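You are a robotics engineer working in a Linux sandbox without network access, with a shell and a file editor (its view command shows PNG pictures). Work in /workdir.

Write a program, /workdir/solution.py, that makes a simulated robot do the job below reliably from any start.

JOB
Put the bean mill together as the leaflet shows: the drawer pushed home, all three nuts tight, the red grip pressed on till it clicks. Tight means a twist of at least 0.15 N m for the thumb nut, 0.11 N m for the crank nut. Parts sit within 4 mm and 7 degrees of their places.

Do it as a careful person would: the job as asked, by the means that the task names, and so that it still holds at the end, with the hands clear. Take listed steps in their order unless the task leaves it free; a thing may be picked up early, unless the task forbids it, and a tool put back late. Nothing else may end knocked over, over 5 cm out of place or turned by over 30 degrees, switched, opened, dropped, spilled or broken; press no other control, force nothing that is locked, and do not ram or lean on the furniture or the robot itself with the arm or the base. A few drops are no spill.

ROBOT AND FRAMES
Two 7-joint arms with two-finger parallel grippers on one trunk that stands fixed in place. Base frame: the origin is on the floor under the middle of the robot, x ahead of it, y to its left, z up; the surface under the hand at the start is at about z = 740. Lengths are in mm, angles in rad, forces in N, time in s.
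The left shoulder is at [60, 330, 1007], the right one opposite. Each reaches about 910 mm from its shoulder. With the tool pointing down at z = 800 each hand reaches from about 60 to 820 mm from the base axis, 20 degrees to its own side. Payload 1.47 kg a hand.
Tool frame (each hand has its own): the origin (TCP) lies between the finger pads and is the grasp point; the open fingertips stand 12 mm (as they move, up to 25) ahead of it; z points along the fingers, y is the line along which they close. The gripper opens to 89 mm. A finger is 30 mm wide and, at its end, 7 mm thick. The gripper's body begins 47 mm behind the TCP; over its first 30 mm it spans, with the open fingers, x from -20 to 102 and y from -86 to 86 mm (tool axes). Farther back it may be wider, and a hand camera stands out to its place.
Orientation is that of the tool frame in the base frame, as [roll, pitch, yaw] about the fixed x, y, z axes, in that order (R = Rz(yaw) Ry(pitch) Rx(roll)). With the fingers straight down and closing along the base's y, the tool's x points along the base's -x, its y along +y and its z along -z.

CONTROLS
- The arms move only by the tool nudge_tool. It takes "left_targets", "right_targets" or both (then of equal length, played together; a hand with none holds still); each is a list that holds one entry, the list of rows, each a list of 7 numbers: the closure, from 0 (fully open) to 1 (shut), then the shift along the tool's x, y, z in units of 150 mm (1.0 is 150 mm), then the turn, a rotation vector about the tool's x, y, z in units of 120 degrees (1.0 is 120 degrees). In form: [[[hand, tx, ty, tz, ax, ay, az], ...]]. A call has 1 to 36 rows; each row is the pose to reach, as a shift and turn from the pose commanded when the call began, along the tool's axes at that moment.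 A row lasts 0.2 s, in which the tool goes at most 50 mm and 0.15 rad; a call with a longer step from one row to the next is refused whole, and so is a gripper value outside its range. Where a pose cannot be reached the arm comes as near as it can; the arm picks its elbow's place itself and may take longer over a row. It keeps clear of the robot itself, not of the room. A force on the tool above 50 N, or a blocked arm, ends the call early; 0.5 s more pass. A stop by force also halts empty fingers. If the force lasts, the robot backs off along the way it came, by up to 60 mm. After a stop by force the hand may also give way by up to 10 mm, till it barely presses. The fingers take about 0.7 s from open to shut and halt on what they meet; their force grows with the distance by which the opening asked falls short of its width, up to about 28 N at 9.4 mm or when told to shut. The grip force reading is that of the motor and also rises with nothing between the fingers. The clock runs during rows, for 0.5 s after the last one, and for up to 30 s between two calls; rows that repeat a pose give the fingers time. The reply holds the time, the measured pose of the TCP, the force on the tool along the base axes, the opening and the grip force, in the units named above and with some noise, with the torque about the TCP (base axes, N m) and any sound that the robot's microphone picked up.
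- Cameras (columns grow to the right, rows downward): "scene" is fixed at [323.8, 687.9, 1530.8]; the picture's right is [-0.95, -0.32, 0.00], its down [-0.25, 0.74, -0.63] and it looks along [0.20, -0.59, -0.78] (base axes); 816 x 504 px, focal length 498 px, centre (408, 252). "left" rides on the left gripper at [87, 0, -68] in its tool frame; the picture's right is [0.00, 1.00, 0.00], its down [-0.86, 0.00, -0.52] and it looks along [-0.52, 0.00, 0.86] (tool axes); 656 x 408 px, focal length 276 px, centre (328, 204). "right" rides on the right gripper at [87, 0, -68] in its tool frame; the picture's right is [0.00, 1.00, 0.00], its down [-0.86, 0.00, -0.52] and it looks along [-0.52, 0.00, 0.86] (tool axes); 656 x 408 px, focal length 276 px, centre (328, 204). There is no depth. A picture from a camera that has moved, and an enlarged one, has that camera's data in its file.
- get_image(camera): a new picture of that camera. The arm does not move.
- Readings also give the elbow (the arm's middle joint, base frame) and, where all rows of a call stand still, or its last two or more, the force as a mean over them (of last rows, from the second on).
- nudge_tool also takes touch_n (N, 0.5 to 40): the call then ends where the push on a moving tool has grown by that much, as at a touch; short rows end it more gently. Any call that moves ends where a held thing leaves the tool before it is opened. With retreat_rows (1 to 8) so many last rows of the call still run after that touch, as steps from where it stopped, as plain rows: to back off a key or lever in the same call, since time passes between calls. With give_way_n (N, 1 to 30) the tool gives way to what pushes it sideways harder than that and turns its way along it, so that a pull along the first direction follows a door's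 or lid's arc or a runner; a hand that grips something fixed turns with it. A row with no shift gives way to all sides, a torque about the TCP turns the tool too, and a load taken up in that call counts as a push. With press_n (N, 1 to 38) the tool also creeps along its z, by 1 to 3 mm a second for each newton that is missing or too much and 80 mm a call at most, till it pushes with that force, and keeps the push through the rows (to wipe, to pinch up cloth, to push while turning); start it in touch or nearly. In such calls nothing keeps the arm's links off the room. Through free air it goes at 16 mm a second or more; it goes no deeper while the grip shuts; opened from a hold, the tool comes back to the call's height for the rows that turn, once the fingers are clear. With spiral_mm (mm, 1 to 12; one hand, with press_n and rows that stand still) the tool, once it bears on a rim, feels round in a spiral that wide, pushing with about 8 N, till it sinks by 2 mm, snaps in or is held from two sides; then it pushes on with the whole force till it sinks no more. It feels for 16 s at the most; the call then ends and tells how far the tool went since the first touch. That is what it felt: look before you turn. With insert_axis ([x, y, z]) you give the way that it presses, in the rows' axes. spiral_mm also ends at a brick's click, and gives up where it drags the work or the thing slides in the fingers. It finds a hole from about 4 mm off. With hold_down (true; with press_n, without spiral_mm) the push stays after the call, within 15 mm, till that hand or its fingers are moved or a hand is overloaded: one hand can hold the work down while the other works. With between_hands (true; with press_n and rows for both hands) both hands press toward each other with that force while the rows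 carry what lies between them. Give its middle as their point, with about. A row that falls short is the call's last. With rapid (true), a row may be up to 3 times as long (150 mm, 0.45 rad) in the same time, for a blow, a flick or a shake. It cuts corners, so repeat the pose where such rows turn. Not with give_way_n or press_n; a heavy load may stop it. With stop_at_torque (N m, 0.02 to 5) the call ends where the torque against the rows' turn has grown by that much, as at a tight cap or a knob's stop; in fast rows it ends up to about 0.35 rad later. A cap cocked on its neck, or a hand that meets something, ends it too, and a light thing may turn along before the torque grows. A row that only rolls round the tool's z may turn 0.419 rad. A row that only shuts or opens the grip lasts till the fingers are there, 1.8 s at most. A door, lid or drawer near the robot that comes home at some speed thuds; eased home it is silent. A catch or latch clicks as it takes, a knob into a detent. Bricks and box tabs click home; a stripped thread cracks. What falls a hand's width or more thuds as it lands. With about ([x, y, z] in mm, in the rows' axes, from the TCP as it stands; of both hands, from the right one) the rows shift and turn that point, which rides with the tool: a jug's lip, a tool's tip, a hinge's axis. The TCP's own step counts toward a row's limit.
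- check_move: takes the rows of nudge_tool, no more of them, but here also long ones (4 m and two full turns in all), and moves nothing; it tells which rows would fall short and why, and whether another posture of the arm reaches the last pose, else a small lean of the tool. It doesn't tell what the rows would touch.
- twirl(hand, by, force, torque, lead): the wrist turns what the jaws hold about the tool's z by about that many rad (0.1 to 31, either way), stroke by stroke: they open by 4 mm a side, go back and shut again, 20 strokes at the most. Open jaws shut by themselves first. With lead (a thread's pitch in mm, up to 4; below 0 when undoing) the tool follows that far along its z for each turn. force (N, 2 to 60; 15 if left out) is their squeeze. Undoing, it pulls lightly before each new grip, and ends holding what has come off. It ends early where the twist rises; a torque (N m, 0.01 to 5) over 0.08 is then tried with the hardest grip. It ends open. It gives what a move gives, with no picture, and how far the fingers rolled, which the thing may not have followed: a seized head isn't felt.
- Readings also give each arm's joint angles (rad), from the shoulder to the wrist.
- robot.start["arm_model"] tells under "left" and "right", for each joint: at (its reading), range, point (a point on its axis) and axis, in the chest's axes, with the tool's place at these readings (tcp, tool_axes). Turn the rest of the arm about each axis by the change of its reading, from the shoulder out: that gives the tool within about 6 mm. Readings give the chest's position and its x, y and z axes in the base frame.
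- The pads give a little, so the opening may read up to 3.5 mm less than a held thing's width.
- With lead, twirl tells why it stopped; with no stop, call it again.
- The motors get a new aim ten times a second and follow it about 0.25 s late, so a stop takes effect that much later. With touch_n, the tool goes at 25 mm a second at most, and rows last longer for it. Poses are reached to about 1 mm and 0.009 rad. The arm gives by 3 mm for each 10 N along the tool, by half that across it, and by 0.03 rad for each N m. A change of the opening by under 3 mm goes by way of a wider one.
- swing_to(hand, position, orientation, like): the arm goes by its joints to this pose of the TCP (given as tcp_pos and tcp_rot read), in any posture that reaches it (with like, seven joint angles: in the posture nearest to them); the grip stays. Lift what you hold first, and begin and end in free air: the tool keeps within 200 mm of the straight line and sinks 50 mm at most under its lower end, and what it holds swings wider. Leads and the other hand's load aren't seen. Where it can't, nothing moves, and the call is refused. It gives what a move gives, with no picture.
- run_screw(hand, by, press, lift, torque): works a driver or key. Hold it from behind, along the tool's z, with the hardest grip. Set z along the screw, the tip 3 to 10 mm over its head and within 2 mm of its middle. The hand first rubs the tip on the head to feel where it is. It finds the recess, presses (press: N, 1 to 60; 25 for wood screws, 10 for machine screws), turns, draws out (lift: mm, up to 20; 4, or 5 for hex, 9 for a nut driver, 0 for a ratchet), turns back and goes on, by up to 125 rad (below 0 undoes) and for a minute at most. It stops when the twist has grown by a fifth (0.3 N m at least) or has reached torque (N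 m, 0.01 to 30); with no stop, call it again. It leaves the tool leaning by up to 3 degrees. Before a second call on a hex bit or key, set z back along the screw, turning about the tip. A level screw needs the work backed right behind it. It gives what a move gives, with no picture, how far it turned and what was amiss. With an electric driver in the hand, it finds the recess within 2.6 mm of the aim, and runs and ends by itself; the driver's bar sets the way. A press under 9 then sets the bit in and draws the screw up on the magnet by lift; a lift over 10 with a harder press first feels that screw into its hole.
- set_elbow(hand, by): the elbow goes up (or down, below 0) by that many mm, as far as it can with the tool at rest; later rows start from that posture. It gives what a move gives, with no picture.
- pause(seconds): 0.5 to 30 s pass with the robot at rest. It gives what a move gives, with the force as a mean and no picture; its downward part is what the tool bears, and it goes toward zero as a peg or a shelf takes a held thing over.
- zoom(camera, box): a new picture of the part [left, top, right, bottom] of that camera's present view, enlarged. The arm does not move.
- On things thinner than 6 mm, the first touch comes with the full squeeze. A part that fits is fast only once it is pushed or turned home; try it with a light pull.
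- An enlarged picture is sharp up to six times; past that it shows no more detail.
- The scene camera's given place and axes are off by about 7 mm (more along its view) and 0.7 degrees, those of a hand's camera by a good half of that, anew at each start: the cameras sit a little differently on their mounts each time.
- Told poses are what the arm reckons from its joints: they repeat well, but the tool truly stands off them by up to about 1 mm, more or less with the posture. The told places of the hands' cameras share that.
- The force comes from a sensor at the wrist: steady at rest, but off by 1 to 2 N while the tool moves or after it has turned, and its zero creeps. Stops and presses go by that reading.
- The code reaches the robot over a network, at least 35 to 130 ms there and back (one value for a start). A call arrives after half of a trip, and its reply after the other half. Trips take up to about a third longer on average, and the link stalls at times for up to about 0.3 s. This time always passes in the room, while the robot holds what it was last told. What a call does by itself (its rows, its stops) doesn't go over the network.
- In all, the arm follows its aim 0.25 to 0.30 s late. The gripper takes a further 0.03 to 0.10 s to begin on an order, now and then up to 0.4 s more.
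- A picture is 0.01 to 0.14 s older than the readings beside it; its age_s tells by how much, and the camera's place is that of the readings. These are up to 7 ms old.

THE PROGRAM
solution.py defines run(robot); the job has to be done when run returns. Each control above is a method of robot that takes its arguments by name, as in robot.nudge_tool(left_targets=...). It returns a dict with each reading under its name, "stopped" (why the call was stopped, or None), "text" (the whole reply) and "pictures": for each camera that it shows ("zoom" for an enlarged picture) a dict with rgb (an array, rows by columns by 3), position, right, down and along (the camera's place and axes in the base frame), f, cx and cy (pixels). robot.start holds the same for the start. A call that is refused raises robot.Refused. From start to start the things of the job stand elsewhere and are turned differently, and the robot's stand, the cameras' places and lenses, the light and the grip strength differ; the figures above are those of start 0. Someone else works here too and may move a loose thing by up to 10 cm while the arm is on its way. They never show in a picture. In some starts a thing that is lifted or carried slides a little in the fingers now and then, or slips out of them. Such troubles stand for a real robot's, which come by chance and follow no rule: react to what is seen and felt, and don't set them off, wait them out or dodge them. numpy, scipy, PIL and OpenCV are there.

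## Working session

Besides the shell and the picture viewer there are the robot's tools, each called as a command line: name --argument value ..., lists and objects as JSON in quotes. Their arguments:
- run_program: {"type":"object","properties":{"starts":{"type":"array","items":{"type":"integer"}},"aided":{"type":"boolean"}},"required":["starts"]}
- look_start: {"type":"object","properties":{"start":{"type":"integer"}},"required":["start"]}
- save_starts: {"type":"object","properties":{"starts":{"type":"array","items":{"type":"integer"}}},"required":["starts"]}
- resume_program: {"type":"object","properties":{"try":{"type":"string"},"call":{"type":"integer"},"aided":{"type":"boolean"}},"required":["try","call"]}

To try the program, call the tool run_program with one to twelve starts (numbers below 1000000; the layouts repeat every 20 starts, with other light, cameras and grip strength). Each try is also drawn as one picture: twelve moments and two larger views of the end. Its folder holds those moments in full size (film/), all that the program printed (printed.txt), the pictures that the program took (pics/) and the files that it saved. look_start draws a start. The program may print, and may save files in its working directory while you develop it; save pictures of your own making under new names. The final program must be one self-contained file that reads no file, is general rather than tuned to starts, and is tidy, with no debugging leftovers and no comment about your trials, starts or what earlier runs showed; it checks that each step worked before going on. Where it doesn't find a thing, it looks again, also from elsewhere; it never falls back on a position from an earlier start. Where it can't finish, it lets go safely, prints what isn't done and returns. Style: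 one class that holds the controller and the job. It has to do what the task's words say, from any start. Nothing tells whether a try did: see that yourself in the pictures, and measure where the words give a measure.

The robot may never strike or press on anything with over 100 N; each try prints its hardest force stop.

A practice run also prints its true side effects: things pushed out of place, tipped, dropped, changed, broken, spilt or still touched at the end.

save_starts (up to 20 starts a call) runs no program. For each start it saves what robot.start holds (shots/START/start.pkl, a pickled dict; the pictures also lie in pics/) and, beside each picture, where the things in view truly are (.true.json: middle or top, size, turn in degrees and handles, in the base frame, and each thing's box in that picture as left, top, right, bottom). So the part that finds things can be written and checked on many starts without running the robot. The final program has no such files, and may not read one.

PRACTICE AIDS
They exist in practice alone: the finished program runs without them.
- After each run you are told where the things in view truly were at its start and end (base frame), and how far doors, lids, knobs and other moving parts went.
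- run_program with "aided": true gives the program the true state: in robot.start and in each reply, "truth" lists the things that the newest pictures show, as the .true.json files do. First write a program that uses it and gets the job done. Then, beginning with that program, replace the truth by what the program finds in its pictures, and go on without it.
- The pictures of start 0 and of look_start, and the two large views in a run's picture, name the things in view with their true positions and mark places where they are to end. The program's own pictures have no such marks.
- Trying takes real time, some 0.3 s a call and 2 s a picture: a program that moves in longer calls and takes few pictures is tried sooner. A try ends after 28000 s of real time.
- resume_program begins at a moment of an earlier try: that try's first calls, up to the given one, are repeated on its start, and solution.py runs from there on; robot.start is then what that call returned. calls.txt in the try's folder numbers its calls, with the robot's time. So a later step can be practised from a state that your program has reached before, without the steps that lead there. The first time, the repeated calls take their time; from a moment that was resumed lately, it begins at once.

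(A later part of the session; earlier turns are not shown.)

```bash
cd /workdir && cat src/f_find.py src/d_arm.py; cat dev/lg.sh; ls runs | tail -15
```

```text
    # --------------------------------------------------------------------------------- finding

    def visit(self, hand, x, y, tilt):
        """Takes a hand's camera high above a place."""
        pose = at(x, y, self.table + 345, PI) @ DOWN @ turn(y=tilt)
        self.make_room_for(hand)
        self.asked[hand] = 0 if self.held[hand] else FULLY_OPEN
        self.travel(hand, nudged(pose, (x - (pose @ self.told_mount[hand])[0, 3], 0, 0)))

    def survey(self, offset):
        """Pictures of the whole table, from stations moved to the side by an offset."""
        views = []
        for number, (hand, y) in enumerate(LANES):
            for x, tilt, stretch in ROWS[::(-1) ** number]:
                self.visit(hand, x, y + offset, tilt)
                for side in (-1, 1):
                    corners = [(a, y + offset + side * b, self.table + 10) for a in stretch for b in (-50, 330)]
                    views.append(self.look(hand, corners, 0))
        return views

    def views_of(self, point, margin):
        """Pictures of what lies around a point, from three sides."""
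        hand, x, views = HANDS[int(point[1] < 0)], np.clip(point[0] + 40, 420, 640), []
        tilt = np.clip(0.42 + np.arctan2(point[0] - x, self.table + 420 - point[2]), 0.1, 0.6)
        for y in sorted(np.clip(point[1], -330, 330) + (-110, 0, 110), reverse=self.tool(hand)[1, 3] > point[1]):
            self.visit(hand, x, y, tilt)
            views.append(self.look(hand, [point], margin))
        return views

    def missing(self):
        names = list(INVENTORY)
        for thing in self.things:
            names.remove(thing.name)
        return names

    def add(self, name, pose):
        last = self.last_seen.get(name, pose)
        thing = SimpleNamespace(name=name, shape=SHAPES[name], pose=last, home=pose[:3, 3], fitted=False)
        self.things.insert(0, thing)
        self.relocate(thing, pose)
        return thing

    def relocate(self, thing, pose):
        """Notes a thing's new pose. The fitted parts go with the stand, and the spindle goes with its block."""
        for other in self.standing():
            stuck_in = other.name == "spindle" and length((other.pose - thing.pose)[:3, 3]) < 15
            if thing.name == "stand" and other.fitted or thing.name == "block" and stuck_in:
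                other.pose = pose @ inverse(thing.pose) @ other.pose
        thing.pose = pose

    def forget(self, thing):
        self.last_seen[thing.name] = thing.pose
        self.things = [other for other in self.things if other is not thing]

    def stands(self, pose):
        return lean_of(pose) < 0.08 and abs(pose[2, 3] - self.table) < 5

    def grounded(self, name, pose):
        """A measured pose, put right on the table if it is close to that."""
        gap = carry(pose, SHAPES[name].cloud)[:, 2].min() - self.table
        if abs(gap) > 4 or name == "spindle" and lean_of(pose) < TUMBLED:
            return pose
        if lean_of(pose) < 0.04 + 3 / SHAPES[name].radius:
            return at(*carry(pose, (0, 0, SHAPES[name].height / 2))[:2], self.table, yaw_of(pose))
        return raised(pose, -gap)

    def spots(self, step, ledges):
        """A grid of places on the free table and, if asked, on the ledges above it."""
        grid = np.mgrid[150:1000:step, -500:600:step, self.table:self.table + 1].reshape(3, -1).T
        grid = grid[cKDTree(self.cloud()[:, :2]).query(grid[:, :2], distance_upper_bound=9)[0] > 8]
        return np.vstack([grid] + [carry(thing.pose, np.unique(surface(ledge, step), axis=0))
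                                   for thing in self.things for ledge in LEDGES.get(thing.name, ()) if ledges])

    def mask(self, things, views):
        """Wipes known things out of some views. Of those on which a part may lie, only the edges go."""
        for thing in things:
            for view in views:
                blank(thing, view, not (thing.fitted or thing.name in LEDGES or thing.name == "spindle"))

    def recognise(self, views):
        """Finds the things as they are laid out, upright on the table, the most striking first."""
        for name in self.missing():
            form = SHAPES[name]
            if name == "spindle":
                holes = [raised(thing.pose, 4) for thing in self.things if thing.name == "block"]
                score, pose = (1, holes[0]) if holes else (0, None)
            else:
                score, pose = sightings(form, views, self.spots(1.7 * form.blur, False), form.blur)[0]
            if score > 0.25:
                self.mask([self.add(name, pose)], views)

    def distrust(self, name, pose):
        """What a sighting loses because the thing has been reached for in vain at that place."""
        return 0.08 * (length(self.missed[name] - carry(pose, SHAPES[name].middle)) < 15).sum()

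    def clues(self, name, views, spots, count):
        """Poses in which a lost thing may rest on some spots, or below where it was last seen; the best first."""
        form, last = SHAPES[name], self.last_seen.get(name)
        attitudes = (UPRIGHT, SIDES[name], DOWN) if name in SIDES else (UPRIGHT,)
        found = [entry for attitude in ((SIDES[name],) if name == "spindle" else attitudes)
                 for entry in sightings(form, views, spots, form.blur, attitude, count)]
        above = [raised(thing.pose, 4) for thing in self.things if (name, thing.name) == ("spindle", "block")]
        for pose in above + [last] * (last is not None):
            falls = [raised(pose, -depth) for depth in np.arange(-3, pose[2, 3] - self.table + 3, 3)]
            pose = search(form, falls or [pose], disc(8, 1), views, form.blur / 2)
            found.append((merit(form, pose, views, form.blur / 2) + 0.08, pose))
        found = [(score - self.distrust(name, pose) - (last is not None and length((pose - last)[:2, 3]) / 1200), pose)
                 for score, pose in found if score > 0.1]
        return [pose for _, pose in sorted(found, key=lambda entry: -entry[0])]

    def examine(self, name, guess):
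        """Score and pose of a thing near a guess, from a closer look."""
        form = SHAPES[name]
        middle, base = carry(guess, form.middle), carry(guess, form.cloud)[:, 2].min()
        views = self.views_of(middle, form.radius + 25)
        for view in views:
            view.covers.append(body(form, guess))
        self.mask(self.standing(), views)
        guesses = self.clues(name, views, disc(16, 1.7 * form.blur) + (*middle[:2], base), 1)
        guesses = [pose for pose in guesses if length(carry(pose, form.middle) - middle) < 50][:7]
        score, pose = best_of([pin_down(form, pose, views, self.table) for pose in (guess, *guesses)])
        return score - self.distrust(name, pose), pose

    def find_lost(self, views):
        """Looks for the missing things in some views, however they may lie, and examines what might be them."""
        self.mask(self.standing(), views)
        for name in self.missing():
            form, tried, found = SHAPES[name], [], [(0, None)]
            for guess in self.clues(name, views, self.spots(1.7 * form.blur, True), 6):
                middle = carry(guess, form.middle)
                if len(tried) < 4 and best_of(found)[0] < 0.35 and all(length(middle - other) > 15 for other in tried):
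                    tried.append(middle)
                    found.append(self.examine(name, guess))
            score, pose = best_of(found)
            if score > 0.28:
                self.mask([self.add(name, self.grounded(name, pose))], views)

    def take_stock(self):
        """Calibrates the cameras, finds the things, and notes how far the table is known to be there and free."""
        for hand, y in LANES[::-2]:
            for x, tilt, least in ((560, 0.55, 0.55), (420, 0.1, 0.5), (480, 0.35, 0.35)):
                self.visit(hand, x, y, tilt)
                if self.calibrate(hand, least):
                    break
            else:
                raise RuntimeError(f"the {hand} camera could not be calibrated")
        self.things = []
        self.recognise(self.survey(0))
        for offset in (-60, 60):
            if self.missing():
                self.find_lost(self.survey(offset))
        self.thing("stand")
        points = np.vstack([points_of(thing) for thing in self.things])
        self.ground = ConvexHull(points[points[:, 2] < self.table + 3, :2]).equations
        far, left = points[:, :2].max(0)
        walls = (box(far + 20, far + 20, -700, 700, 0, 400), box(200, far, left + 60, left + 260, 55, 55))
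        self.fence = np.vstack([surface(wall, 14) for wall in walls]) + (0, 0, self.table)

    def thing(self, name, fitted=None):
        """A thing by its name, if asked a fitted or a loose one. One that is lost is looked for."""
        for offset in (30, -60, None):
            for thing in self.things:
                if thing.name == name and fitted in (None, thing.fitted):
                    return thing
            if offset is not None:
                self.find_lost(self.survey(offset))
        raise RuntimeError(f"no {name} is to be found")

    def look_around(self, place):
        """Checks the loose things around a place, and finds those again that have moved."""
        views = self.views_of((*place, self.table + 10), 160)
        for thing in self.standing():
            held_fast = thing.fitted or thing.name in ("leaflet", "spindle") and lean_of(thing.pose) < TUMBLED
            if not held_fast and length(thing.pose[:2, 3] - place) < 140:
                shown = sum(len(edges[0]) for _, edges in sighted(thing.shape, thing.pose, views))
                if not self.refit(thing, views, (3, 3, 0, 0, 0, 0.05), 6, least=0.28):
                    if shown > len(thing.shape.points) / 2:
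                        self.forget(thing)
        for view in views:
            del view.covers[1:]
        self.find_lost(views)

    def refit(self, thing, views, freedom, radius=0.0, guesses=None, least=0.22):
        """Measures a thing anew and tells whether it is there.

        It is taken to be close to its old pose, unless it is seen clearly better at one of some guesses,
        each shifted by up to a radius.
        """
        form = thing.shape
        poses = [fit(form, thing.pose, views, freedom, 1.0)]
        if radius or guesses:
            guess = search(form, guesses or [thing.pose], disc(radius, 0.6), views, 0.5)
            poses.append(fit(form, guess, views, freedom, 0.8))
        scores = [agreement(form, pose, views) - 0.015 * number for number, pose in enumerate(poses)]
        if max(scores) < least:
            return False
        self.relocate(thing, poses[np.argmax(scores)])
        return True

# ----------------------------------------------------------------------------------- kinematics

def make_arm(model, chest):
    tool = at(*model["tcp"])
    tool[:3, :3] = Rotation.from_matrix(np.transpose(model["tool_axes"])).as_matrix()
    return SimpleNamespace(rest=np.array(model["at"]), limits=np.array(model["range"]), tool=chest @ tool,
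                           points=carry(chest, model["point"]), axes=unit(np.array(model["axis"]) @ chest[:3, :3].T),
                           sense=np.sign(tool[:3, 2] @ model["axis"][6]))


def forward(arm, joints):
    """Tool poses and Jacobians for rows of joint angles."""
    poses, axes, points = np.tile(np.eye(4), (len(joints), 1, 1)), [], []
    for axis, point, angles in zip(arm.axes, arm.points, (joints - arm.rest).T):
        axes.append(poses[:, :3, :3] @ axis)
        points.append(poses[:, :3, :3] @ point + poses[:, :3, 3])
        link = np.tile(np.eye(4), (len(joints), 1, 1))
        link[:, :3, :3] = Rotation.from_rotvec(angles[:, None] * axis).as_matrix()
        link[:, :3, 3] = point - link[:, :3, :3] @ point
        poses = poses @ link
    poses, axes, points = poses @ arm.tool, np.stack(axes, 1), np.stack(points, 1)
    return poses, np.concatenate([np.cross(axes, poses[:, None, :3, 3] - points), 200 * axes], 2).swapaxes(1, 2)


def postures(arm, poses):
    """Elbow-up joint angles for tool poses, and the slack (rad) of each: below 0 it is out of reach."""
    poses = np.asarray(poses)
    out = poses[:, :2, 3] - 200 * poses[:, :2, 2] - arm.points[0, :2]
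    joints = np.tile([0, 0.2, 0, 1.9, 0, 1.0, 0], (len(poses), 1))
    joints[:, 0] = np.arctan2(out[:, 1], out[:, 0]) * arm.axes[0, 2]
    for _ in range(30):
        now, jacobians = forward(arm, joints)
        slide = poses[:, :3, 3] - now[:, :3, 3]
        error = np.c_[slide, 200 * np.cross(now[:, :3, 2], poses[:, :3, 2])]
        tipping = np.eye(3) - now[:, :3, 2, None] * now[:, None, :3, 2]
        jacobians[:, 3:] = tipping @ jacobians[:, 3:]
        jacobians[:, :, 2] = 0
        flipped = jacobians.swapaxes(1, 2)
        step = np.linalg.solve(flipped @ jacobians + 200 * np.eye(7), flipped @ error[..., None])[..., 0]
        joints += step / np.maximum(1, np.abs(step).max(1, keepdims=True) / 0.4)
    roll = np.arctan2((poses[:, :3, 0] * now[:, :3, 1]).sum(1), (poses[:, :3, 0] * now[:, :3, 0]).sum(1))
    swivel = 0.9 * np.clip(joints[:, 1] - 0.15, -0.6, 0.25)
    joints[:, 6] = wrapped(joints[:, 6] + roll * arm.sense + swivel)
    spare = np.minimum(joints - arm.limits[:, 0] - (0.2, 0.2, 0, 0.75, 0.2, 0.2, 0.45),
                       arm.limits[:, 1] - joints - (0.2, 0.2, 0, 0.15, 0.2, 0.2, 0.45))
    return joints, np.where(length(error) < 3, spare.min(1), -1.0)


#!/bin/bash
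# lg.sh run from to : log lines between two patterns
awk "/$2/,/$3/" /workdir/runs/$1/log.txt | grep -v -e ' settle ' -e genexpr -e SAVED | sed -e 's/  */ /g' -e 's/stopped in row \([0-9]*\) ([a-z]* hand):/r\1/' -e 's/truetilt/tt/' -e 's/touch_n/tn/' -e 's/\[ /[/g' -e 's/ \]/]/g' | cut -c1-${4:-210}
027_start95
028_start95
029_start95
030_start100
030_start101
030_start102
030_start103
030_start104
030_start105
030_start106
030_start107
030_start108
030_start109
030_start110
030_start111
```

```bash
cd /workdir && dev/lg.sh 030_start108 'STEP 19' 'THE END' 200 | head -120
```

```text
=== STEP 19 tighten_crank_nut real 2091
 #388 t1080 travel l [349.2 439.3 1080.1] w32.0 F[0.2 0.2 0.2] J[-0.1 -0.6 -0.2 2.2 -0.1 1.5 -0.2] e1279 
 #389 t1085 travel r [433.6 -65.3 924.3] w4.0 F[-0.1 -0.7 -0.5] J[0.4 0.3 -0.3 2.2 1.2 1.5 0.7] e1278 
 #390 t1090 travel l [403.4 18.3 1005.4] w36.0 F[0.4 -0.3 -0.2] J[0.3 -0. 0.4 2. 0. 1.2 0.] e1302 
 fit stand in measure_stand pics [115] ok 0.50 moved [-0.3 -0.2 0.] [0. 0. 0.1] -> [402.1 17.4 739.] yaw 80.3 lean 0.0
 fit crank nut in screw pics [116] ok 0.46 moved [0.5 0.4 0.] [0. 0. 0.] -> [402.3 17.9 930.9] yaw 65.3 lean 0.0
 #393 t1093 screw l [402.4 18.2 960.9] w36.0 F[-0.2 0. -0.1] tn=6 
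 #396 t1156 screw l [401.7 18.6 958.1] w34.8 F[2.3 -0.4 -1.] T[0.09 0.35 -0.03] by=30 lead=1 torque=0.18 fingers rolled: 18.326 | strokes: 7
 #397 t1225 screw l [401.7 18.2 955.2] w34.8 F[2.3 -0.9 -0.6] T[0.17 0.34 -0.02] by=30 lead=1 torque=0.18 fingers rolled: 18.85 | strokes: 7
 #398 t1245 screw l [401.4 18.3 955.6] w35.6 F[-0.1 0.1 0.2] T[0. -0.02 0.01] by=30 lead=1 torque=0.18 the twist at the wrist rose to the torque asked for fingers rolled: 0.175 | strokes: 2
 #399 t1246 screw l [401.8 18.5 1001.4] w35.6 F[-0.1 0.1 0.5] 
 #400 t1248 unwind l [401.8 18.4 1001.] w35.6 F[-0.1 0. 0.3] J[0.4 -0. 0.4 2. 0. 1.2 0.1] e1302 
 fit stand in measure_stand pics [117] ok 0.47 moved [-0.3 0.1 0.] [0. 0. 0.] -> [401.8 17.5 739.] yaw 80.3 lean 0.0
 fit crank nut in measure_height pics [118] ok 0.39 moved [0.2 0.3 -0.3] [0. 0. -0.] -> [402. 17.7 924.6] yaw 80.3 lean 0.0
 #403 t1253 travel l [350.2 440.6 1079.4] w35.6 F[-0.6 0.4 0.4] J[-0. -0.6 -0.2 2.2 -0.1 1.5 -0.2] e1279 
 #404 t1256 tighten_crank_nut r [443.1 -92.1 1004.8] w4.0 F[0. -0.8 -0.5] 
 #405 t1260 travel r [350. -440. 1078.9] w4.0 F[0.3 0.1 0.2] J[0.2 -0.6 -0.4 2.2 -0.2 1.5 -0.1] e1273 
=== STEP 20 put_on_grip real 2469
 #406 t1266 travel l [401.3 17.2 1015.4] w88.8 F[-0.4 0.4 0.3] J[0.4 -0.1 0.4 2. 0. 1.2 0.] e1302 
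 fit stand in measure_stand pics [119] ok 0.58 moved [0.2 0.2 0.] [0. 0. -0.] -> [402. 17.7 739.] yaw 80.2 lean 0.0
 fit crank in measure_crank pics [120] ok 0.55 moved [-1.3 0.5 0.2] [0. 0. -44.2] -> [401.2 18.8 911.] yaw -54.1 lean 0.0
 #409 t1271 travel l [402.2 18.2 999.9] w35.6 F[-0.4 0. -0.3] J[0.4 -0. 0.4 2. 0. 1.2 0.] e1302 
 fit stand in measure_stand pics [121] ok 0.62 moved [-0.4 0.2 0.] [0. 0. -0.1] -> [401.6 17.9 739.] yaw 80.2 lean 0.0
 fit crank nut in screw pics [122] ok 0.37 moved [-0.1 -0.3 0.] [0. 0. 0.] -> [401.8 17.8 924.6] yaw 80.2 lean 0.0
 #412 t1275 screw l [401.2 17.6 954.] w35.6 F[-0.1 0.5 0.2] tn=6 
 #415 t1294 screw l [401.2 18.5 955.2] w34.8 F[0.6 0. 0.4] T[-0.01 0.11 -0.01] by=3.94 lead=1 torque=0.18 fingers rolled: 3.944 | strokes: 3
 #416 t1295 screw l [401.1 18.9 1000.] w34.8 F[0.4 -0.3 0.3] 
 #417 t1297 unwind l [401. 18.8 999.9] w34.8 F[0.3 0.1 0.1] J[0.4 -0. 0.4 2. 0. 1.2 -0.8] e1302 
 fit stand in measure_stand pics [123] ok 0.73 moved [0.1 -0.6 0.] [0. 0. -0.1] -> [401.8 17.2 739.] yaw 80.1 lean 0.0
 fit crank nut in measure_height pics [124] ok 0.39 moved [-1. 0. 2.4] [0. 0. -0.] -> [400.7 17.3 926.4] yaw 80.1 lean 0.0
 forget crank nut
!! Trouble: the crank nut has not gone down its thread. 
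 #420 t1299 free_hands l [400.9 19. 1010.1] w34.8 F[0.4 0.2 0.1] 
 #421 t1303 travel l [381.2 129.1 1085.3] w88.4 F[-0.1 -0.3 0.7] J[0.1 -0.6 0.4 2.3 0.1 1.1 0.5] e1275 
 #423 t1306 travel l [380.1 18.3 1084.8] w88.4 F[-0.1 -0.2 0.5] J[0.1 -0.4 0.7 2.1 0. 1.1 0.8] e1295 
 #425 t1308 travel l [381.1 -90.9 1084.6] w88.4 F[-0.6 0.3 0.6] J[0.1 0. 0.9 1.7 -0.3 1.2 1.1] e1299 
 fit stand in look_around pics [125, 126, 127] ok 0.67 moved [0.7 -0.1 0.] [0. 0. 0.] -> [402.5 17.1 739.] yaw 80.1 lean 0.0
 #427 t1315 travel l [373.4 -90.1 1084.8] w88.4 F[-0.3 0.3 0.2] J[0.1 0.1 0.9 1.7 -0.3 1.3 1.1] e1297 
 #429 t1317 travel l [373.1 19.9 1085.9] w88.4 F[0. 0.1 0.3] J[0.1 -0.4 0.7 2. 0.1 1.2 0.7] e1296 
 #431 t1320 travel l [372.3 131.1 1085.] w88.4 F[0.1 0. 0.3] J[0.1 -0.6 0.4 2.3 0.1 1.2 0.4] e1276 
 examine crank nut pics..130 guess [400.7 20.3 929.4] yaw 80.1 lean 0.0 -> 0.33 [400.6 18.3 924.] yaw 80.1 lean 0.0
 #433 t1353 travel l [349.9 440.1 1080.1] w88.4 F[0.1 0.2 0.4] J[-0.1 -0.6 -0.2 2.2 -0.1 1.5 -0.2] e1279 
 #434 t1358 travel r [517.6 -147. 1084.4] w88.4 F[0.6 0. 0.4] J[0.3 -0.2 0.1 2. -0.1 1. 0.5] e1305 
 #436 t1360 travel r [517.5 -37. 1084.3] w88.4 F[0.4 -0.1 0.3] J[0.4 0. 0.2 1.8 -0.2 1.1 0.7] e1300 
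 #438 t1363 travel r [518.2 72.6 1084.9] w88.4 F[0.3 0.1 0.3] J[0.6 0.3 0.3 1.4 -0.3 1.2 0.9] e1274 
 examine crank nut pics..133 guess [541. -28.9 751.3] yaw -98.8 lean 90.0 -> 0.11 [541.4 -28.8 751.2] yaw -98.2 lean 90.0
 found crank nut [400.6 18.3 924.] yaw 80.1 lean 0.0
 #440 t1375 travel r [349.3 -439.7 1079.4] w88.4 F[0.4 -0.2 0.] J[0.2 -0.6 -0.4 2.2 -0.2 1.5 -0.1] e1272 
 #441 t1379 travel l [402.7 17.7 1016.2] w88.4 F[0. -0.1 0.7] J[0.3 -0.1 0.5 2. 0. 1.2 0.3] e1302 
 fit stand in measure_stand pics [134] ok 0.59 moved [-0.8 0.6 0.] [0. 0. 0.1] -> [401.7 17.7 739.] yaw 80.2 lean 0.0
 fit crank in measure_crank pics [135] ok 0.43 moved [-0.8 -1.1 0.1] [-0. -0. -162.] -> [400.1 17.8 911.1] yaw 143.9 lean 0.0
 #444 t1385 travel l [399.5 19.5 999.] w36.4 F[0.3 0.1 0.7] J[0.3 -0.1 0.4 2. 0. 1.2 0.] e1302 
 fit stand in measure_stand pics [136] ok 0.60 moved [0.3 -0.1 0.] [0. 0. -0.] -> [402. 17.7 739.] yaw 80.2 lean 0.0
 fit crank nut in screw pics [137] ok 0.37 moved [0.1 -0.1 0.] [0. 0. 0.] -> [400.3 18.7 924.] yaw 80.2 lean 0.0
 #447 t1388 screw l [400.1 18.7 954.7] w36.4 F[-0.5 0.2 -0.2] tn=6 
 #448 t1396 screw l [400.6 18.4 954.6] w34.8 F[0.4 -0.2 -0.1] T[0.03 0.07 -0.01] by=1.11 lead=1 torque=0.18 fingers rolled: 1.117 | strokes: 2
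 #449 t1397 screw l [400.3 18.9 1000.] w34.8 F[0.4 -0.5 -0.4] 
 #450 t1399 unwind l [400.1 18.6 999.8] w34.8 F[1. -0.4 -0.5] J[0.3 -0.1 0.4 2. 0. 1.2 -1.1] e1302 
 fit stand in measure_stand pics [138] ok 0.70 moved [0.1 -0.4 0.] [0. 0. -0.1] -> [402.1 17.3 739.] yaw 80.1 lean 0.0
 fit crank nut in measure_height pics [139] ok 0.38 moved [-1.1 0.2 1.5] [0. 0. -0.] -> [401. 17.5 925.3] yaw 80.1 lean 0.0
 #453 t1403 travel l [401.4 17.5 1015.1] w88.8 F[-0.3 0.1 0.] J[0.3 -0.1 0.5 2. 0. 1.2 0.] e1302 
 fit stand in measure_stand pics [140] ok 0.63 moved [-0.2 0. 0.] [0. 0. 0.1] -> [402. 17.3 739.] yaw 80.2 lean 0.0
 fit crank in measure_crank pics [141] ok 0.34 moved [-0.5 0.1 0.] [0. 0. -63.6] -> [399.9 17.5 911.1] yaw 80.3 lean 0.0
 plan grip 0.3s left cost 0.7 tilt 0.00 goal [415.1 94.2 916.] yaw 20.3 lean 0.0
 #456 t1411 travel l [550.6 97.7 829.4] w38.4 F[-0.3 0.3 -0.2] J[0.2 0.4 0.3 1.9 -0.2 0.8 -0.2] e1253 
 fit grip in measure_part pics [142] ok 0.65 moved [-0.1 0. 0.] [0. 0. -0.] -> [550.5 97.4 740.] yaw -0.0 lean 0.0
 #458 t1412 close_on l [550.4 96.2 804.] w38.4 F[-0.4 0. 0.] 
 #459 t1414 close_on l [550.4 98.1 777.7] w38.4 F[-0.2 0. 0.1] tn=6 
 #460 t1415 open_to l [550.5 98.4 777.5] w24.8 F[0.2 0. 0.3] 
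 #461 t1417 pick_up l [550.4 97.7 808.] w24.8 F[-0.1 0. -0.1] tn=14 
 #462 t1421 travel l [348.5 124.4 993.8] w24.8 F[0. 0.2 -0.2] J[0.2 -0.4 0.4 2.4 0.2 1.2 0.] e1293 
 fit stand in measure_stand pics [143] ok 0.57 moved [0.3 -0.3 0.] [0. 0. -0.4] -> [402.3 17. 739.] yaw 79.8 lean 0.0
 #465 t1424 travel l [413.2 94.5 993.9] w24.8 F[0. 0.3 -0.2] J[0.2 -0.2 0.4 2.1 0.1 1.2 0.1] e1304 
 fit crank in measure_crank pics [144, 145] ok 0.64 moved [-0.1 -0.9 1.1] [0. 0. 0.3] -> [400.1 16.3 912.2] yaw 80.2 lean 0.0
 fit grip in aim pics [146] SLID 0.63 moved [1.6 0. 1.1] [0.1 -1.6 0.] -> [415.5 94.3 957.5] yaw 19.9 lean 1.7
 #468 t1426 hover l [411.8 93.1 975.2] w24.8 F[-0.1 -0.1 -0.1] 
 #471 t1432 lower l [413.1 94.4 954.5] w24.8 F[-0.1 0.1 0.4] tn=4 r17 TOUCH heard: snap
 #472 t1435 press_grip l [413.8 94. 954.1] w24.8 F[-0.9 2.6 6.8] press_n=6 
 #473 t1436 open_to l [413.8 94.1 954.3] w34.0 F[-0.4 -0.3 -0.2] 
 #474 t1438 let_go l [413. 94.9 994.9] w34.0 F[-0.2 -0.1 -0.1] 
=== STEP 21 withdraw real 2811
 #475 t1439 free_hands l [412.7 94.5 1005.] w34.0 F[-0.1 -0.3 0.1] 
 #476 t1443 travel l [350.2 440.3 1081.3] w34.0 F[-0.6 -0.5 0.1] J[-0.1 -0.6 -0.2 2.2 -0.1 1.5 -0.3] e1281 
!! The bean mill is assembled. 
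```

```bash
cd /workdir && cat src/a_geom.py src/b_parts.py
```

```text
"""Assembles the bean mill with two arms.

Lengths are in mm and angles in rad. A pose is a 4 x 4 matrix. The parts are found, measured and
checked by fitting the edges of their shapes to pictures from the hand cameras.
"""
import re
from types import SimpleNamespace

import cv2
import numpy as np
from scipy.ndimage import maximum_filter1d
from scipy.spatial import ConvexHull, cKDTree
from scipy.spatial.transform import Rotation

PI = np.pi
HANDS = ("left", "right")


# ---------------------------------------------------------------------------------------- poses

def at(x=0.0, y=0.0, z=0.0, yaw=0.0):
    """Upright pose at a place."""
    c, s = np.cos(yaw), np.sin(yaw)
    return np.array([[c, -s, 0, x], [s, c, 0, y], [0, 0, 1, z], [0, 0, 0, 1]], float)


def turn(x=0.0, y=0.0, z=0.0):
    """Pure turn by a rotation vector."""
    pose = np.eye(4)
    pose[:3, :3] = Rotation.from_rotvec([x, y, z]).as_matrix()
    return pose


def inverse(pose):
    return np.linalg.inv(pose)


def carry(pose, points):
    """Points given in a pose's frame, in the frame above it."""
    return np.asarray(points, float) @ pose[:3, :3].T + pose[:3, 3]


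def raised(pose, height):
    return at(z=height) @ pose


def nudged(pose, shift, spin=(0, 0, 0)):
    """Pose shifted and turned about its own origin, along the axes of the frame above it."""
    moved = turn(*spin) @ pose
    moved[:3, 3] = pose[:3, 3] + shift
    return moved


def drawn_back(tool, distance):
    """Tool pose moved upward, as steeply as it can between the planes of its pads."""
    return nudged(tool, distance * unit(np.array([0, 0, 1]) - tool[2, 1] * tool[:3, 1]))


def moved_in(frame, pose, step):
    """Pose shifted along the axes of some frame and turned about them, by six numbers."""
    return frame @ at(*step[:3]) @ turn(*step[3:]) @ inverse(frame) @ pose


def difference(start, end):
    """Shift and rotation vector that lead from one pose to another."""
    return end[:3, 3] - start[:3, 3], Rotation.from_matrix(end[:3, :3] @ start[:3, :3].T).as_rotvec()


def yaw_of(pose):
    return np.arctan2(pose[1, 0], pose[0, 0])


def lean_of(pose):
    return np.arccos(np.clip(pose[2, 2], -1, 1))


def upright(pose):
    return at(*pose[:3, 3], yaw_of(pose))


def level_roll(pose):
    """The turn about its own z that brings the y of a lying pose level."""
    return at(yaw=np.arctan2(pose[2, 1], pose[2, 0]) * (abs(pose[2, 2]) < 0.9))


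def wrapped(angle, period=2 * PI):
    return (angle + period / 2) % period - period / 2


def length(vectors):
    return np.linalg.norm(vectors, axis=-1)


def unit(vectors):
    return vectors / (length(vectors)[..., None] + 1e-12)


UPRIGHT, DOWN = np.eye(4), turn(y=PI)


# --------------------------------------------------------------------------------------- shapes

def box(x0, x1, y0, y1, z0, z1, pose=np.eye(4)):
    return SimpleNamespace(profile=None, pose=pose, low=np.minimum([x0, y0, z0], [x1, y1, z1]),
                           high=np.maximum([x0, y0, z0], [x1, y1, z1]))


def lathe(outside, inside=(), pose=np.eye(4), outlined=True):
    """Solid of revolution. Both profiles list (radius, height) from the bottom up."""
    inside = list(inside) or [(0, outside[0][1]), (0, outside[-1][1])]
    profile = np.array(list(outside) + inside[::-1] + [outside[0]], float)
    return SimpleNamespace(profile=profile, pose=pose, outside=np.array(outside if outlined else [], float))


def arc(radius, z, x=0.0, start=0.0, end=2 * PI, rise=0.0):
    share = np.linspace(0, 1, 181)
    angle = start + share * (end - start)
    return np.c_[x + radius * np.cos(angle), radius * np.sin(angle), z + rise * share]


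def rectangle(x0, x1, y0, y1, z, corner=0.5):
    """The four sides of a level rectangle, without its corners."""
    return ([[(x0 + corner, y, z), (x1 - corner, y, z)] for y in (y0, y1)]
            + [[(x, y0 + corner, z), (x, y1 - corner, z)] for x in (x0, x1)])


def square(side, z):
    return rectangle(-side / 2, side / 2, -side / 2, side / 2, z)


def uprights(x0, x1, y0, y1, z0, z1):
    return [[(x, y, z0), (x, y, z1)] for x in (x0, x1) for y in (y0, y1)]


def along_curves(curves, step):
    """Evenly spaced points on polylines, with their tangents."""
    points, tangents = [np.empty((0, 3))], [np.empty((0, 3))]
    for curve in curves:
        curve = np.asarray(curve, float)
        run = np.r_[0, np.cumsum(length(np.diff(curve, axis=0)))]
        count = max(1, round(run[-1] / step))
        spots = (np.arange(count) + 0.5) * run[-1] / count
        piece = np.searchsorted(run, spots) - 1
        tangents.append(unit(curve[piece + 1] - curve[piece]))
        points.append(curve[piece] + tangents[-1] * (spots - run[piece])[:, None])
    return np.vstack(points), np.vstack(tangents)


def surface(solid, step):
    """Points spread over the surface of a solid."""
    if solid.profile is None:
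        ticks = [np.linspace(a, b, int((b - a) / step) + 2) for a, b in zip(solid.low, solid.high)]
        grid = np.stack(np.meshgrid(*ticks), -1).reshape(-1, 3)
        return carry(solid.pose, grid[((grid == solid.low) | (grid == solid.high)).any(1)])
    rings = []
    for a, b in zip(solid.profile, solid.profile[1:]):
        for radius, z in np.linspace(a, b, int(length(b - a) / step) + 1, endpoint=False):
            angle = np.linspace(0, 2 * PI, int(2 * PI * radius / step) + 3, endpoint=False)
            rings.append(np.c_[radius * np.cos(angle), radius * np.sin(angle), np.full(len(angle), z)])
    return carry(solid.pose, np.vstack(rings))


def shape(solids, edges, step, marks=(), colour=None, symmetry=0.0, trim=None):
    """A thing's solids and sharp edges. Marks are edges that count threefold.

    The symmetry is the least turn about z that leaves the thing as it is, 0 for a round one.
    The trim is the colour of the last solid, if it has its own. The blur is how coarsely the thing is looked for.
    """
    plain, marked = along_curves(edges, step), along_curves(marks, step / 3)
    cloud = np.vstack([surface(solid, max(step, 4.0)) for solid in solids])
    middle = (cloud.min(0) + cloud.max(0)) / 2
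    radius = length(cloud - middle).max()
    patches = [patch for patch in ((colour, cloud, 1.0), (trim, surface(solids[-1], 3), 0.6)) if patch[0]]
    return SimpleNamespace(solids=solids, step=step, patches=patches, symmetry=symmetry, cloud=cloud,
                           points=np.vstack([plain[0], marked[0]]), tangents=np.vstack([plain[1], marked[1]]),
                           middle=middle, radius=radius, height=cloud[:, 2].max(), blur=0.8 + radius / 45)


def resting(form, attitude):
    """The pose in which a shape, so turned, rests on level 0 with its middle over the origin."""
    x, y, _ = carry(attitude, form.middle)
    return at(-x, -y, -carry(attitude, form.cloud)[:, 2].min()) @ attitude


def outline(solid, eye):
    """The lines on a solid of revolution that form its outline as seen from a point."""
    x, y, z = carry(inverse(solid.pose), eye)
    lines = []
    for (r0, z0), (r1, z1) in zip(solid.outside, solid.outside[1:]):
        if z1 - z0 > 2:
            cosine = (r0 + (z - z0) * (r1 - r0) / (z1 - z0)) / (np.hypot(x, y) + 1e-9)
            for side in (-1, 1) if abs(cosine) < 0.95 else ():
                angle = np.arctan2(y, x) + side * np.arccos(cosine)
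                lines.append(carry(solid.pose @ at(yaw=angle), [(r0, 0, z0), (r1, 0, z1)]))
    return lines


def hides(solid, points, eye, slack=0.7):
    """Which points a solid hides from the eye."""
    local = inverse(solid.pose)
    points, eye = carry(local, points), carry(local, eye)
    far, rays = length(eye - points), unit(eye - points) + 1e-9
    if solid.profile is None:
        a, b = (solid.low + 0.05 - points) / rays, (solid.high - 0.05 - points) / rays
        return np.maximum(np.minimum(a, b).max(1), slack) < np.minimum(np.maximum(a, b).min(1), far)
    hidden = np.zeros(len(points), bool)
    for (r0, z0), (r1, z1) in zip(solid.profile, solid.profile[1:]):
        if z0 == z1:
            run = (z0 - points[:, 2]) / rays[:, 2]
            radius = length(points[:, :2] + run[:, None] * rays[:, :2])
            hidden |= (run > slack) & (run < far) & ((radius - r0) * (radius - r1) < 0)
        elif r0 or r1:
            slope = (r1 - r0) / (z1 - z0)
            radius, growth = r0 + slope * (points[:, 2] - z0), slope * rays[:, 2]
            a = (rays[:, :2] ** 2).sum(1) - growth ** 2
            b = (points[:, :2] * rays[:, :2]).sum(1) - radius * growth
            root = b * b - a * ((points[:, :2] ** 2).sum(1) - radius ** 2)
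            for sign in (-1, 1):
                run = (sign * np.sqrt(np.abs(root)) - b) / a
                z = points[:, 2] + run * rays[:, 2]
                hidden |= (root > 0) & (run > slack) & (run < far) & ((z - z0) * (z - z1) < 0)
    return hidden


def body(form, pose):
    return SimpleNamespace(shape=form, pose=pose)


def points_of(thing):
    return carry(thing.pose, thing.shape.cloud)


def in_sight(points, eye, bodies):
    """Which points none of the bodies hides from the eye."""
    seen = np.ones(len(points), bool)
    rays = unit(points - eye)
    for other in bodies:
        near = seen & (length(np.cross(carry(other.pose, other.shape.middle) - eye, rays)) < other.shape.radius + 1)
        if near.any():
            local = inverse(other.pose)
            spots, origin = carry(local, points[near]), carry(local, eye)
            seen[near] = ~np.any([hides(solid, spots, origin) for solid in other.shape.solids], axis=0)
    return seen


def visible_edges(form, pose, eye, others=()):
    """Edge points and tangents of a shape, in its own frame, that can be seen from the eye.

    Seen from the side, the edges on a level face fall on one line; that line counts once.
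    """
    local_eye = carry(inverse(pose), eye)
    rims = [line for solid in form.solids if solid.profile is not None for line in outline(solid, local_eye)]
    rim_points, rim_tangents = along_curves(rims, form.step)
    points, tangents = np.vstack([form.points, rim_points]), np.vstack([form.tangents, rim_tangents])
    seen = length(np.cross(tangents, unit(local_eye - points))) > 0.3
    seen &= in_sight(carry(pose, points), eye, [body(form, pose), *others])
    seen, ray = np.flatnonzero(seen), unit(local_eye - form.middle)
    if abs(ray[2]) < 0.3:
        cells = np.c_[points[seen] @ unit(np.cross(ray, (0, 0, 1))), points[seen, 2] / 1.5] / form.step
        seen = seen[np.sort(np.unique(cells.round() @ (1, 1000), return_index=True)[1])]
    return points[seen], tangents[seen]


# ------------------------------------------------------------------------------------ the parts

POST = 68.0
CRANK_ARM = 78.0
KNOB = at(0, -43, 16.5) @ turn(x=PI / 2)
BOARD = at(0, -96, 2) @ turn(x=0.96)

# Brightness, redness and yellowness against the table, as logarithms.
TINTS = {"green": (-0.5, -0.23, 0.05), "cream": (-0.1, 0.05, 0.12), "brass": (-0.1, 0.15, 0.45), "dark": (-0.5, 0, 0),
         "steel": (0, 0.02, 0.04), "red": (-0.55, 0.6, 0.35), "wood": (-0.35, 0.26, 0.44)}


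def nut_shape(radius, height, colour):
    solid = lathe([(9, 0), (9, 4.7), (radius, 4.7), (radius, height - 1), (radius - 0.5, height)],
                  [(3.3, 0), (3.3, height - 0.6), (5.8, height)])
    edges = [arc(radius - 0.5, height), arc(radius, 4.7), arc(9, 0), arc(3.5, 0), arc(5.8, height)]
    return shape([solid], edges, 1.5, [arc(3.3, height - 0.6)], colour)


SHAPES = {
    "leaflet": shape(
        [box(-210, 210, 0, 321, -3, 0, BOARD), box(-207, 207, -35, 96, 0, 80), box(-207, 207, 25, 96, 0, 165)],
        [carry(BOARD, side) for side in rectangle(-210, 210, 0, 87, 0)]
        + [carry(BOARD, [(x, 8, 0), (x, 87, 0)]) for x in range(-200, 201, 80)], 8.0, (), None, 2 * PI),
    "stand": shape(
        [box(-84.7, 84.7, -74.7, 54.7, 0, 13.7), box(-80, -29, -45, 45, 14, 50), box(29, 80, -45, 45, 14, 50),
         box(-82, 82, -47, 47, 50, 61.3), lathe([(33, 62), (33, 70)], [(28.8, 62), (28.8, 70)], outlined=False)]
        + [lathe([(2.9, 62), (2.9, 165), (2.2, 166)], pose=at(x)) for x in (-POST, POST)],
        rectangle(-82, 82, -47, 47, 61.3) + rectangle(-82, 82, -47, 47, 50) + [arc(19.7, 61.5), arc(12, 61.7)]
        + rectangle(-84.7, 84.7, -74.7, 54.7, 13.7) + rectangle(-84.7, 84.7, -74.7, 54.7, 0)
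        + [arc(r, 70, 0, a - 1.25, a + 1.25) for r in (28.8, 33) for a in (0, PI)],
        4.0, [arc(7.3, 61.7), arc(2.2, 166, -POST), arc(2.2, 166, POST)], "green", 2 * PI),
    "block": shape(
        [box(-26, 74, -30, 30, 0, 23.7)],
        rectangle(-26, 74, -30, 30, 23.7) + rectangle(-26, 74, -30, 30, 0) + uprights(-26, 74, -30, 30, 0, 23.7),
        4.0, [arc(7.3, 23.7, 50)], "wood", 2 * PI),
    "drawer": shape(
        [box(-28, 28, -43, 43, 0, 2), box(-28, -25, -43, 43, 0, 31), box(25, 28, -43, 43, 0, 31),
         box(-28, 28, -43, -40, 0, 31), box(-28, 28, 40, 43, 0, 31),
         lathe([(4, 0), (4, 9), (8.6, 9), (8.6, 18.6)], pose=KNOB)],
        rectangle(-28, 28, -43, 43, 31, 4) + rectangle(-25, 25, -40, 40, 31, 3) + rectangle(-28, 28, -43, 43, 2, 4),
        3.0, [carry(KNOB, arc(8.6, z)) for z in (9, 18.6)], "cream", 2 * PI, "brass"),
    "bush": shape(
        [lathe([(6, 0), (7, 1.2), (7, 12), (11, 12), (11, 21)], [(4.4, 0), (4.4, 20), (5.2, 21)])],
        [arc(11, 21), arc(11, 12), arc(7, 1.2), arc(4.5, 0)], 1.5, [arc(4.4, 20)], "brass"),
    "ring burr": shape(
        [lathe([(27.9, 0), (27.9, 25), (27, 26)], [(19, 0), (22.4, 26)]),
         box(-6, 6, 27, 33, 0, 7.5), box(-6, 6, -33, -27, 0, 7.5)],
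        [arc(27.9, 25), arc(22.4, 26), arc(27.9, 0), arc(19.5, 0)], 2.5,
        [[(-6, 28 * s, 7.5), (-6, 33 * s, 7.5), (6, 33 * s, 7.5), (6, 28 * s, 7.5)] for s in (-1, 1)], "dark", PI),
    "spindle": shape(
        [lathe([(4, 0), (4, 20)]), box(-5, 5, -5, 5, 20, 80.6), lathe([(4.9, 80.6), (4.9, 121.2)]),
         box(-3.5, 3.5, -3.5, 3.5, 121.2, 131.2), lathe([(2.9, 131.2), (2.9, 146), (2.2, 147)])],
        uprights(-5, 5, -5, 5, 20, 80.6) + uprights(-3.5, 3.5, -3.5, 3.5, 121.2, 131.2), 1.5,
        square(10, 80.6) + square(10, 20) + square(7, 131.2) + [arc(2.2, 147)], None, PI / 2),
    "cone burr": shape(
        [lathe([(16.7, 0), (11, 18), (11, 28)], [(5.25, 0), (5.25, 28)])],
        [arc(16.7, 0), arc(11, 28), *square(10.8, 0)], 1.8, square(10.5, 28), "dark", PI / 2),
    "auger": shape(
        [lathe([(10.4, 0), (10.4, 32)], [(5.25, 0), (5.25, 32)]), lathe([(18.5, 1), (18.5, 8)], outlined=False)],
        [arc(10.4, 31.7), arc(19, 20.5, 0, PI, -PI, -11.5)], 1.8, square(10.5, 32), "steel", 2 * PI),
    "hopper": shape(
        [lathe([(32, 0), (32, 12), (47, 46), (47, 58)],
               [(28.5, 0), (28.5, 6), (22.6, 6), (22.6, 8.5), (43.8, 47), (43.8, 58)])],
        [arc(47, 58), arc(43.8, 58), arc(32, 0), arc(22.6, 6.4)], 3.5, (), "cream"),
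    "bridge": shape(
        [box(-80, 80, -11, 11, 0, 9.8), lathe([(10.8, 9.8), (10.8, 30)], [(5.3, 9.8), (5.3, 29), (6.3, 30)])],
        rectangle(-80, 80, -11, 11, 9.8) + rectangle(-80, 80, -11, 11, 0), 3.5,
        [arc(10.8, 30), arc(5.3, 29), arc(3.6, 9.8, -POST), arc(3.6, 9.8, POST)], "green", PI),
    "thumb nut": nut_shape(12.8, 15, "brass"),
    "crank": shape(
        [lathe([(11, 0), (11, 12)], [(3.7, 0), (3.7, 12)]), box(9, 84, -7, 7, 0, 5),
         lathe([(3.9, 5), (3.9, 23), (3.2, 24)], pose=at(CRANK_ARM))],
        [arc(11, 12), arc(11, 0), arc(7.9, 5, CRANK_ARM, -PI / 2, PI / 2), arc(3.2, 24, CRANK_ARM)]
        + [[(10, 7.1 * s, z), (CRANK_ARM, 7.9 * s, z)] for s in (-1, 1) for z in (0, 5)],
        2.0, square(7.4, 12), "steel", 2 * PI),
    "crank nut": nut_shape(11.3, 17, "steel"),
    "grip": shape(
        [lathe([(9.2, 0), (11.7, 14), (12.7, 24), (11.8, 30), (9.2, 34)])],
        [arc(9.2, 34), arc(9.2, 0), arc(4.2, 0)], 1.5, (), "red"),
}

# How a part lies when it has fallen on its side.
SIDES = {"drawer": turn(y=PI / 2), "bush": turn(y=1.3), "ring burr": turn(y=PI / 2), "spindle": turn(y=PI / 2),
         "cone burr": turn(y=1.77), "auger": turn(y=1.7), "hopper": turn(y=1.26), "bridge": turn(x=PI / 2),
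         "thumb nut": turn(y=PI / 2), "crank": turn(x=PI / 2), "crank nut": turn(y=PI / 2), "grip": turn(y=PI / 2)}

# Level faces above the table on which a part may land.
LEDGES = {"stand": [box(-82, 82, -47, 47, 62, 62), box(-85, 85, -75, -52, 14, 14)],
          "block": [box(-26, 74, -30, 30, 24, 24)]}


# ---------------------------------------------------------------------------------- the gripper

FULLY_OPEN = 88.9


def fingertip(opening):
    """How far the fingertips stand ahead of the TCP: the fingers swing on 55 mm links."""
    return np.sqrt(55 ** 2 - (opening / 2 - 8.985) ** 2) - 29.84


def finger_shape(opening):
    """Both fingers, with the edges that the hand's own camera sees against the background."""
    tip, face = fingertip(opening), opening / 2
    solids, edges = [], []
    for s in (-1, 1):
        solids += [box(-14, 16, s * face, s * (face + 2), tip - 38, tip - 1.6),
                   box(-16, 16, s * (face + 2), s * (face + 6), tip - 39, tip),
                   box(-8, 8, s * (face + 6), s * (face + 13), tip - 45, tip - 8)]
        edges += [[(-14, s * face, tip - 34), (-14, s * face, tip - 6)],
                  [(-10, s * face, tip - 1.6), (12, s * face, tip - 1.6)],
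                  [(9, s * (face + 13), tip - 30), (9, s * (face + 13), tip - 14)],
                  [(17, s * (face + 6), tip - 12), (17, s * (face + 6), tip - 4)]]
    return shape(solids, edges, 0.7)


def hand_boxes(opening):
    """Boxes (x0, x1, y0, y1, z0, z1) round one half of a hand and its wrist; the first two are the finger."""
    tip, face = fingertip(opening), opening / 2
    return np.array([
        (-16, 16, face, face + 6, tip - 39, tip), (-8, 8, face + 6, face + 13, tip - 45, tip - 8),
        (-16, 16, face + 2, face + 17, -47, tip - 38), (-11, 11, face + 10, face + 32, -60, tip - 46),
        (-7, 7, face + 28, 53 + 0.42 * opening, -90, tip - 56), (-24, 29, -1, 53, -80, -47),
        (-38, 38, -1, 53, -290, -80), (72, 110, -1, 14, -102, -64), (30, 80, -1, 6, -130, -85),
        (-58, -30, -1, 20, -122, -79), (-90, 90, -1, 90, -300, -200)], np.float32)


def hand_shape(opening):
    """What of a hand stands in the view of its own camera."""
    return shape([box(*row * (1, 1, side, side, 1, 1)) for row in hand_boxes(opening)[:6] for side in (-1, 1)], (), 50)


def hand_gap(pose, opening, cloud, finger_weight=3):
    """Least distance between a hand and a cloud of points, up to 40 mm; at the fingers it counts by a weight."""
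    boxes = hand_boxes(opening)
    local = ((cloud - pose[:3, 3]) @ pose[:3, :3]).astype(np.float32)
    local[:, 1] = np.abs(local[:, 1])
    local = local[((local > (-130, -1, -340)) & (local < (150, 130, 65))).all(1), None]
    outside = np.maximum(np.maximum(boxes[:, 0::2] - local, local - boxes[:, 1::2]), 0)
    outside[:, :2] *= finger_weight
    return float(np.sqrt(np.einsum("ijk,ijk->ij", outside, outside).min(initial=1600)))


def hand_bottom(pose, opening):
    """The height of a hand's lowest point."""
    slopes = np.array([pose[2, 0], -abs(pose[2, 1]), pose[2, 2]])
    return pose[2, 3] + (hand_boxes(opening).reshape(-1, 3, 2) * slopes[:, None]).min(2).sum(1).min()


# The room that a twirling hand takes up, from its fingertips.
SWEEP = surface(lathe([(36, 0), (42, 40), (72, 54), (72, 86), (112, 88), (112, 150), (70, 160), (70, 330)]), 8)


def hold(width, spot, yaws=np.arange(24) * PI / 12, sides=(0,)):
    """How a thing is gripped: its width there, the fingertips' spot, the hand's yaws and its offsets to the side."""
    leeway = min(3.5, width / 2) if spot else width / 2
    return SimpleNamespace(width=width, leeway=leeway, spot=spot, yaws=yaws, sides=sides, opening=width + 14)


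HOLDS = {
    "stand": hold(66, (0, 0, 63.5), np.array([-5, -1, 1, 5]) * PI / 6),
    "block": hold(60, (52, 0, 8), (0, PI)),
    "drawer": hold(56, (0, -24, 12), (-PI / 2, PI / 2)),
    "bush": hold(22, (0, 0, 13)),
    "ring burr": hold(55.5, (0, 0, 11)),
    "spindle": hold(9.6, (0, 0, 88), np.arange(8) * PI / 4),
    "cone burr": hold(22, (0, 0, 19)),
    "auger": hold(20.6, (0, 0, 23.5)),
    "hopper": hold(6, (0, 0, 47), sides=(-44.5, 44.5)),
    "bridge": hold(21.6, (0, 0, 3), (0, PI)),
    "thumb nut": hold(25, (0, 0, 4)),
    "crank": hold(14, (30, 0, 1.5), (0, PI)),
    "crank nut": hold(22, (0, 0, 5)),
    "grip": hold(24.8, (0, 0, 12)),
}

# Holds that are good enough to move a part out of a tight corner.
SPARE_HOLDS = {
    "drawer": [hold(56, (0, 15, 12), (-PI / 2, PI / 2)), hold(3.5, (0, 0, 18), (-PI / 2, PI / 2), (-26.5, 26.5))],
    "bridge": [hold(21.6, (0, 0, 16))],
    "crank": [hold(7.8, (CRANK_ARM, 0, 9))],
}

# A part that leans by more than this has tumbled.
TUMBLED = 0.7

# Long parts that lean by more than this are tipped about their length, and then settle by themselves.
BARS = {"bridge": 2.0, "crank": TUMBLED}

# Where a part that has tumbled is gripped: its width, and the levels nearest to its foot and to its top.
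WAISTS = {"drawer": (56, 12, 20), "bush": (22, 12, 19), "ring burr": (60, 10, 18), "spindle": (10, 68, 68),
          "cone burr": (28, 6, 14), "auger": (37, 8, 15), "hopper": (68, 6, 8), "bridge": (21.6, 4, 30),
          "thumb nut": (25, 6, 13), "crank": (22, 2, 12), "crank nut": (22, 7, 15), "grip": (24.8, 16, 26)}


def grasps(way, tilt):
    """Tool poses in a part's frame that grip it, tilted about the line along which the fingers close."""
    x, y, z = way.spot
    inset = np.clip(20 * tilt, -7, 7)
    z = max(z, 1.5 + (16 - abs(inset)) * abs(np.sin(tilt)))
    return np.array([at(x, y, z, yaw) @ at(y=side) @ DOWN @ turn(y=tilt) @ at(inset, 0, -fingertip(way.width))
                     for yaw in way.yaws for side in way.sides])


def turning_grasps(name, inset, depth):
    """Slanting tool poses in a part's frame, by which it can be given a quarter turn from the table to the table."""
    width, low, high = WAISTS[name]
    return np.array([at(0, 0, level, yaw) @ DOWN @ turn(y=side * tilt) @ at(edge, 0, depth - fingertip(width))
                     for slant in (0.1, 0.57, 0.71, 0.86, 1.0, 1.3)
                     for tilt, level in ((slant, high), (PI - slant, low))
                     for side in (-1, 1) for edge in {-inset, inset} for yaw in np.arange(24) * PI / 12])


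def endwise_grasps(height):
    """Tool poses in a part's frame that grip it between its foot and its top."""
    return np.array([at(0, 0, height / 2, yaw) @ turn(x=side * PI / 2) @ at(edge, 0, 5 - fingertip(height))
                     for side in (-1, 1) for edge in (-8, 0, 8) for yaw in np.arange(24) * PI / 12])


def seat(pose, entry, caught, drop=0.0, on_spindle=np.inf, lever=None, spiral=None):
    """Where a part sits on the stand, and how it gets there.

    Heights count from the seat. At the entry the part first meets the mill, once caught it slides home by itself,
    and at the drop the fingers must let it. Above on_spindle it is threaded over the spindle, which may lean.
    A part with a lever is keyed: a turn moves the key as if it were that far out.
    One with a spiral may be rubbed round that widely to find its hole.
    """
    return SimpleNamespace(pose=pose, entry=entry, caught=caught, drop=drop, on_spindle=on_spindle, lever=lever,
                           spiral=spiral, square=bool(lever) and on_spindle < 0)


SEATS = {
    "drawer": seat(at(0, -6.5, 15), 0, 0),
    "bush": seat(at(z=50), 12, 6, spiral=4),
    "ring burr": seat(at(z=62), 8, 4, lever=30),
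    "spindle": seat(at(z=51), 20, 7, spiral=5),
    "cone burr": seat(at(z=71), 127, 50, 39, -9, 14),
    "auger": seat(at(z=99), 99, 20, 7, -9, 14),
    "hopper": seat(at(z=82), 116, 3.5, 0, 9),
    "bridge": seat(at(z=140), 58, 5, 0, 28, 68, spiral=2),
    "thumb nut": seat(at(POST, 0, 156), 10, 4, spiral=4),
    "crank": seat(at(z=172.2), 26, 4.5, 0, -9, 14),
    "crank nut": seat(at(z=190), 8, 3.5, 0, -9, spiral=4),
    "grip": seat(at(CRANK_ARM, 0, 177), 19, 9, spiral=4),
}
THREAD = 6.2
LEEWAY = 43.0
BETWEEN_HANDS = (430, 0)
THUMB_NUT_TORQUE = 0.25
CRANK_NUT_TORQUE = 0.18

# Offsets (ahead, aside, twist) at which a part that catches is tried again.
FEELERS = ((0, 0, 0), (0, 0, 0), (1.2, 0, 0), (-1.2, 0, 0), (0, 0, 1), (0, 0, -1), (0, 1.2, 0), (0, -1.2, 0),
           (2.4, 0, 0), (-2.4, 0, 0), (0, 0, 2), (0, 0, -2), (3.6, 0, 0), (-3.6, 0, 0))

# Offsets (back, aside) from which a hand may look past its load.
PEERS = ((70, 0), (60, 40), (60, -40), (0, 60), (0, -60), (-50, 0), (0, 110), (0, -110), (130, 0), (-130, 0))

INVENTORY = ("leaflet", "stand", "hopper", "block", "spindle", "bridge", "drawer", "ring burr", "cone burr", "auger",
             "grip", "bush", "thumb nut", "thumb nut", "crank", "crank nut")

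# The table is surveyed in lanes (hand, y) and rows (the camera's x, the hand's tilt, the stretch of x in view).
LANES = (("left", 290), ("left", 50), ("right", -190))
ROWS = ((420, 0.1, (190, 450)), (520, 0.45, (400, 660)), (640, 0.6, (620, 910)))
```

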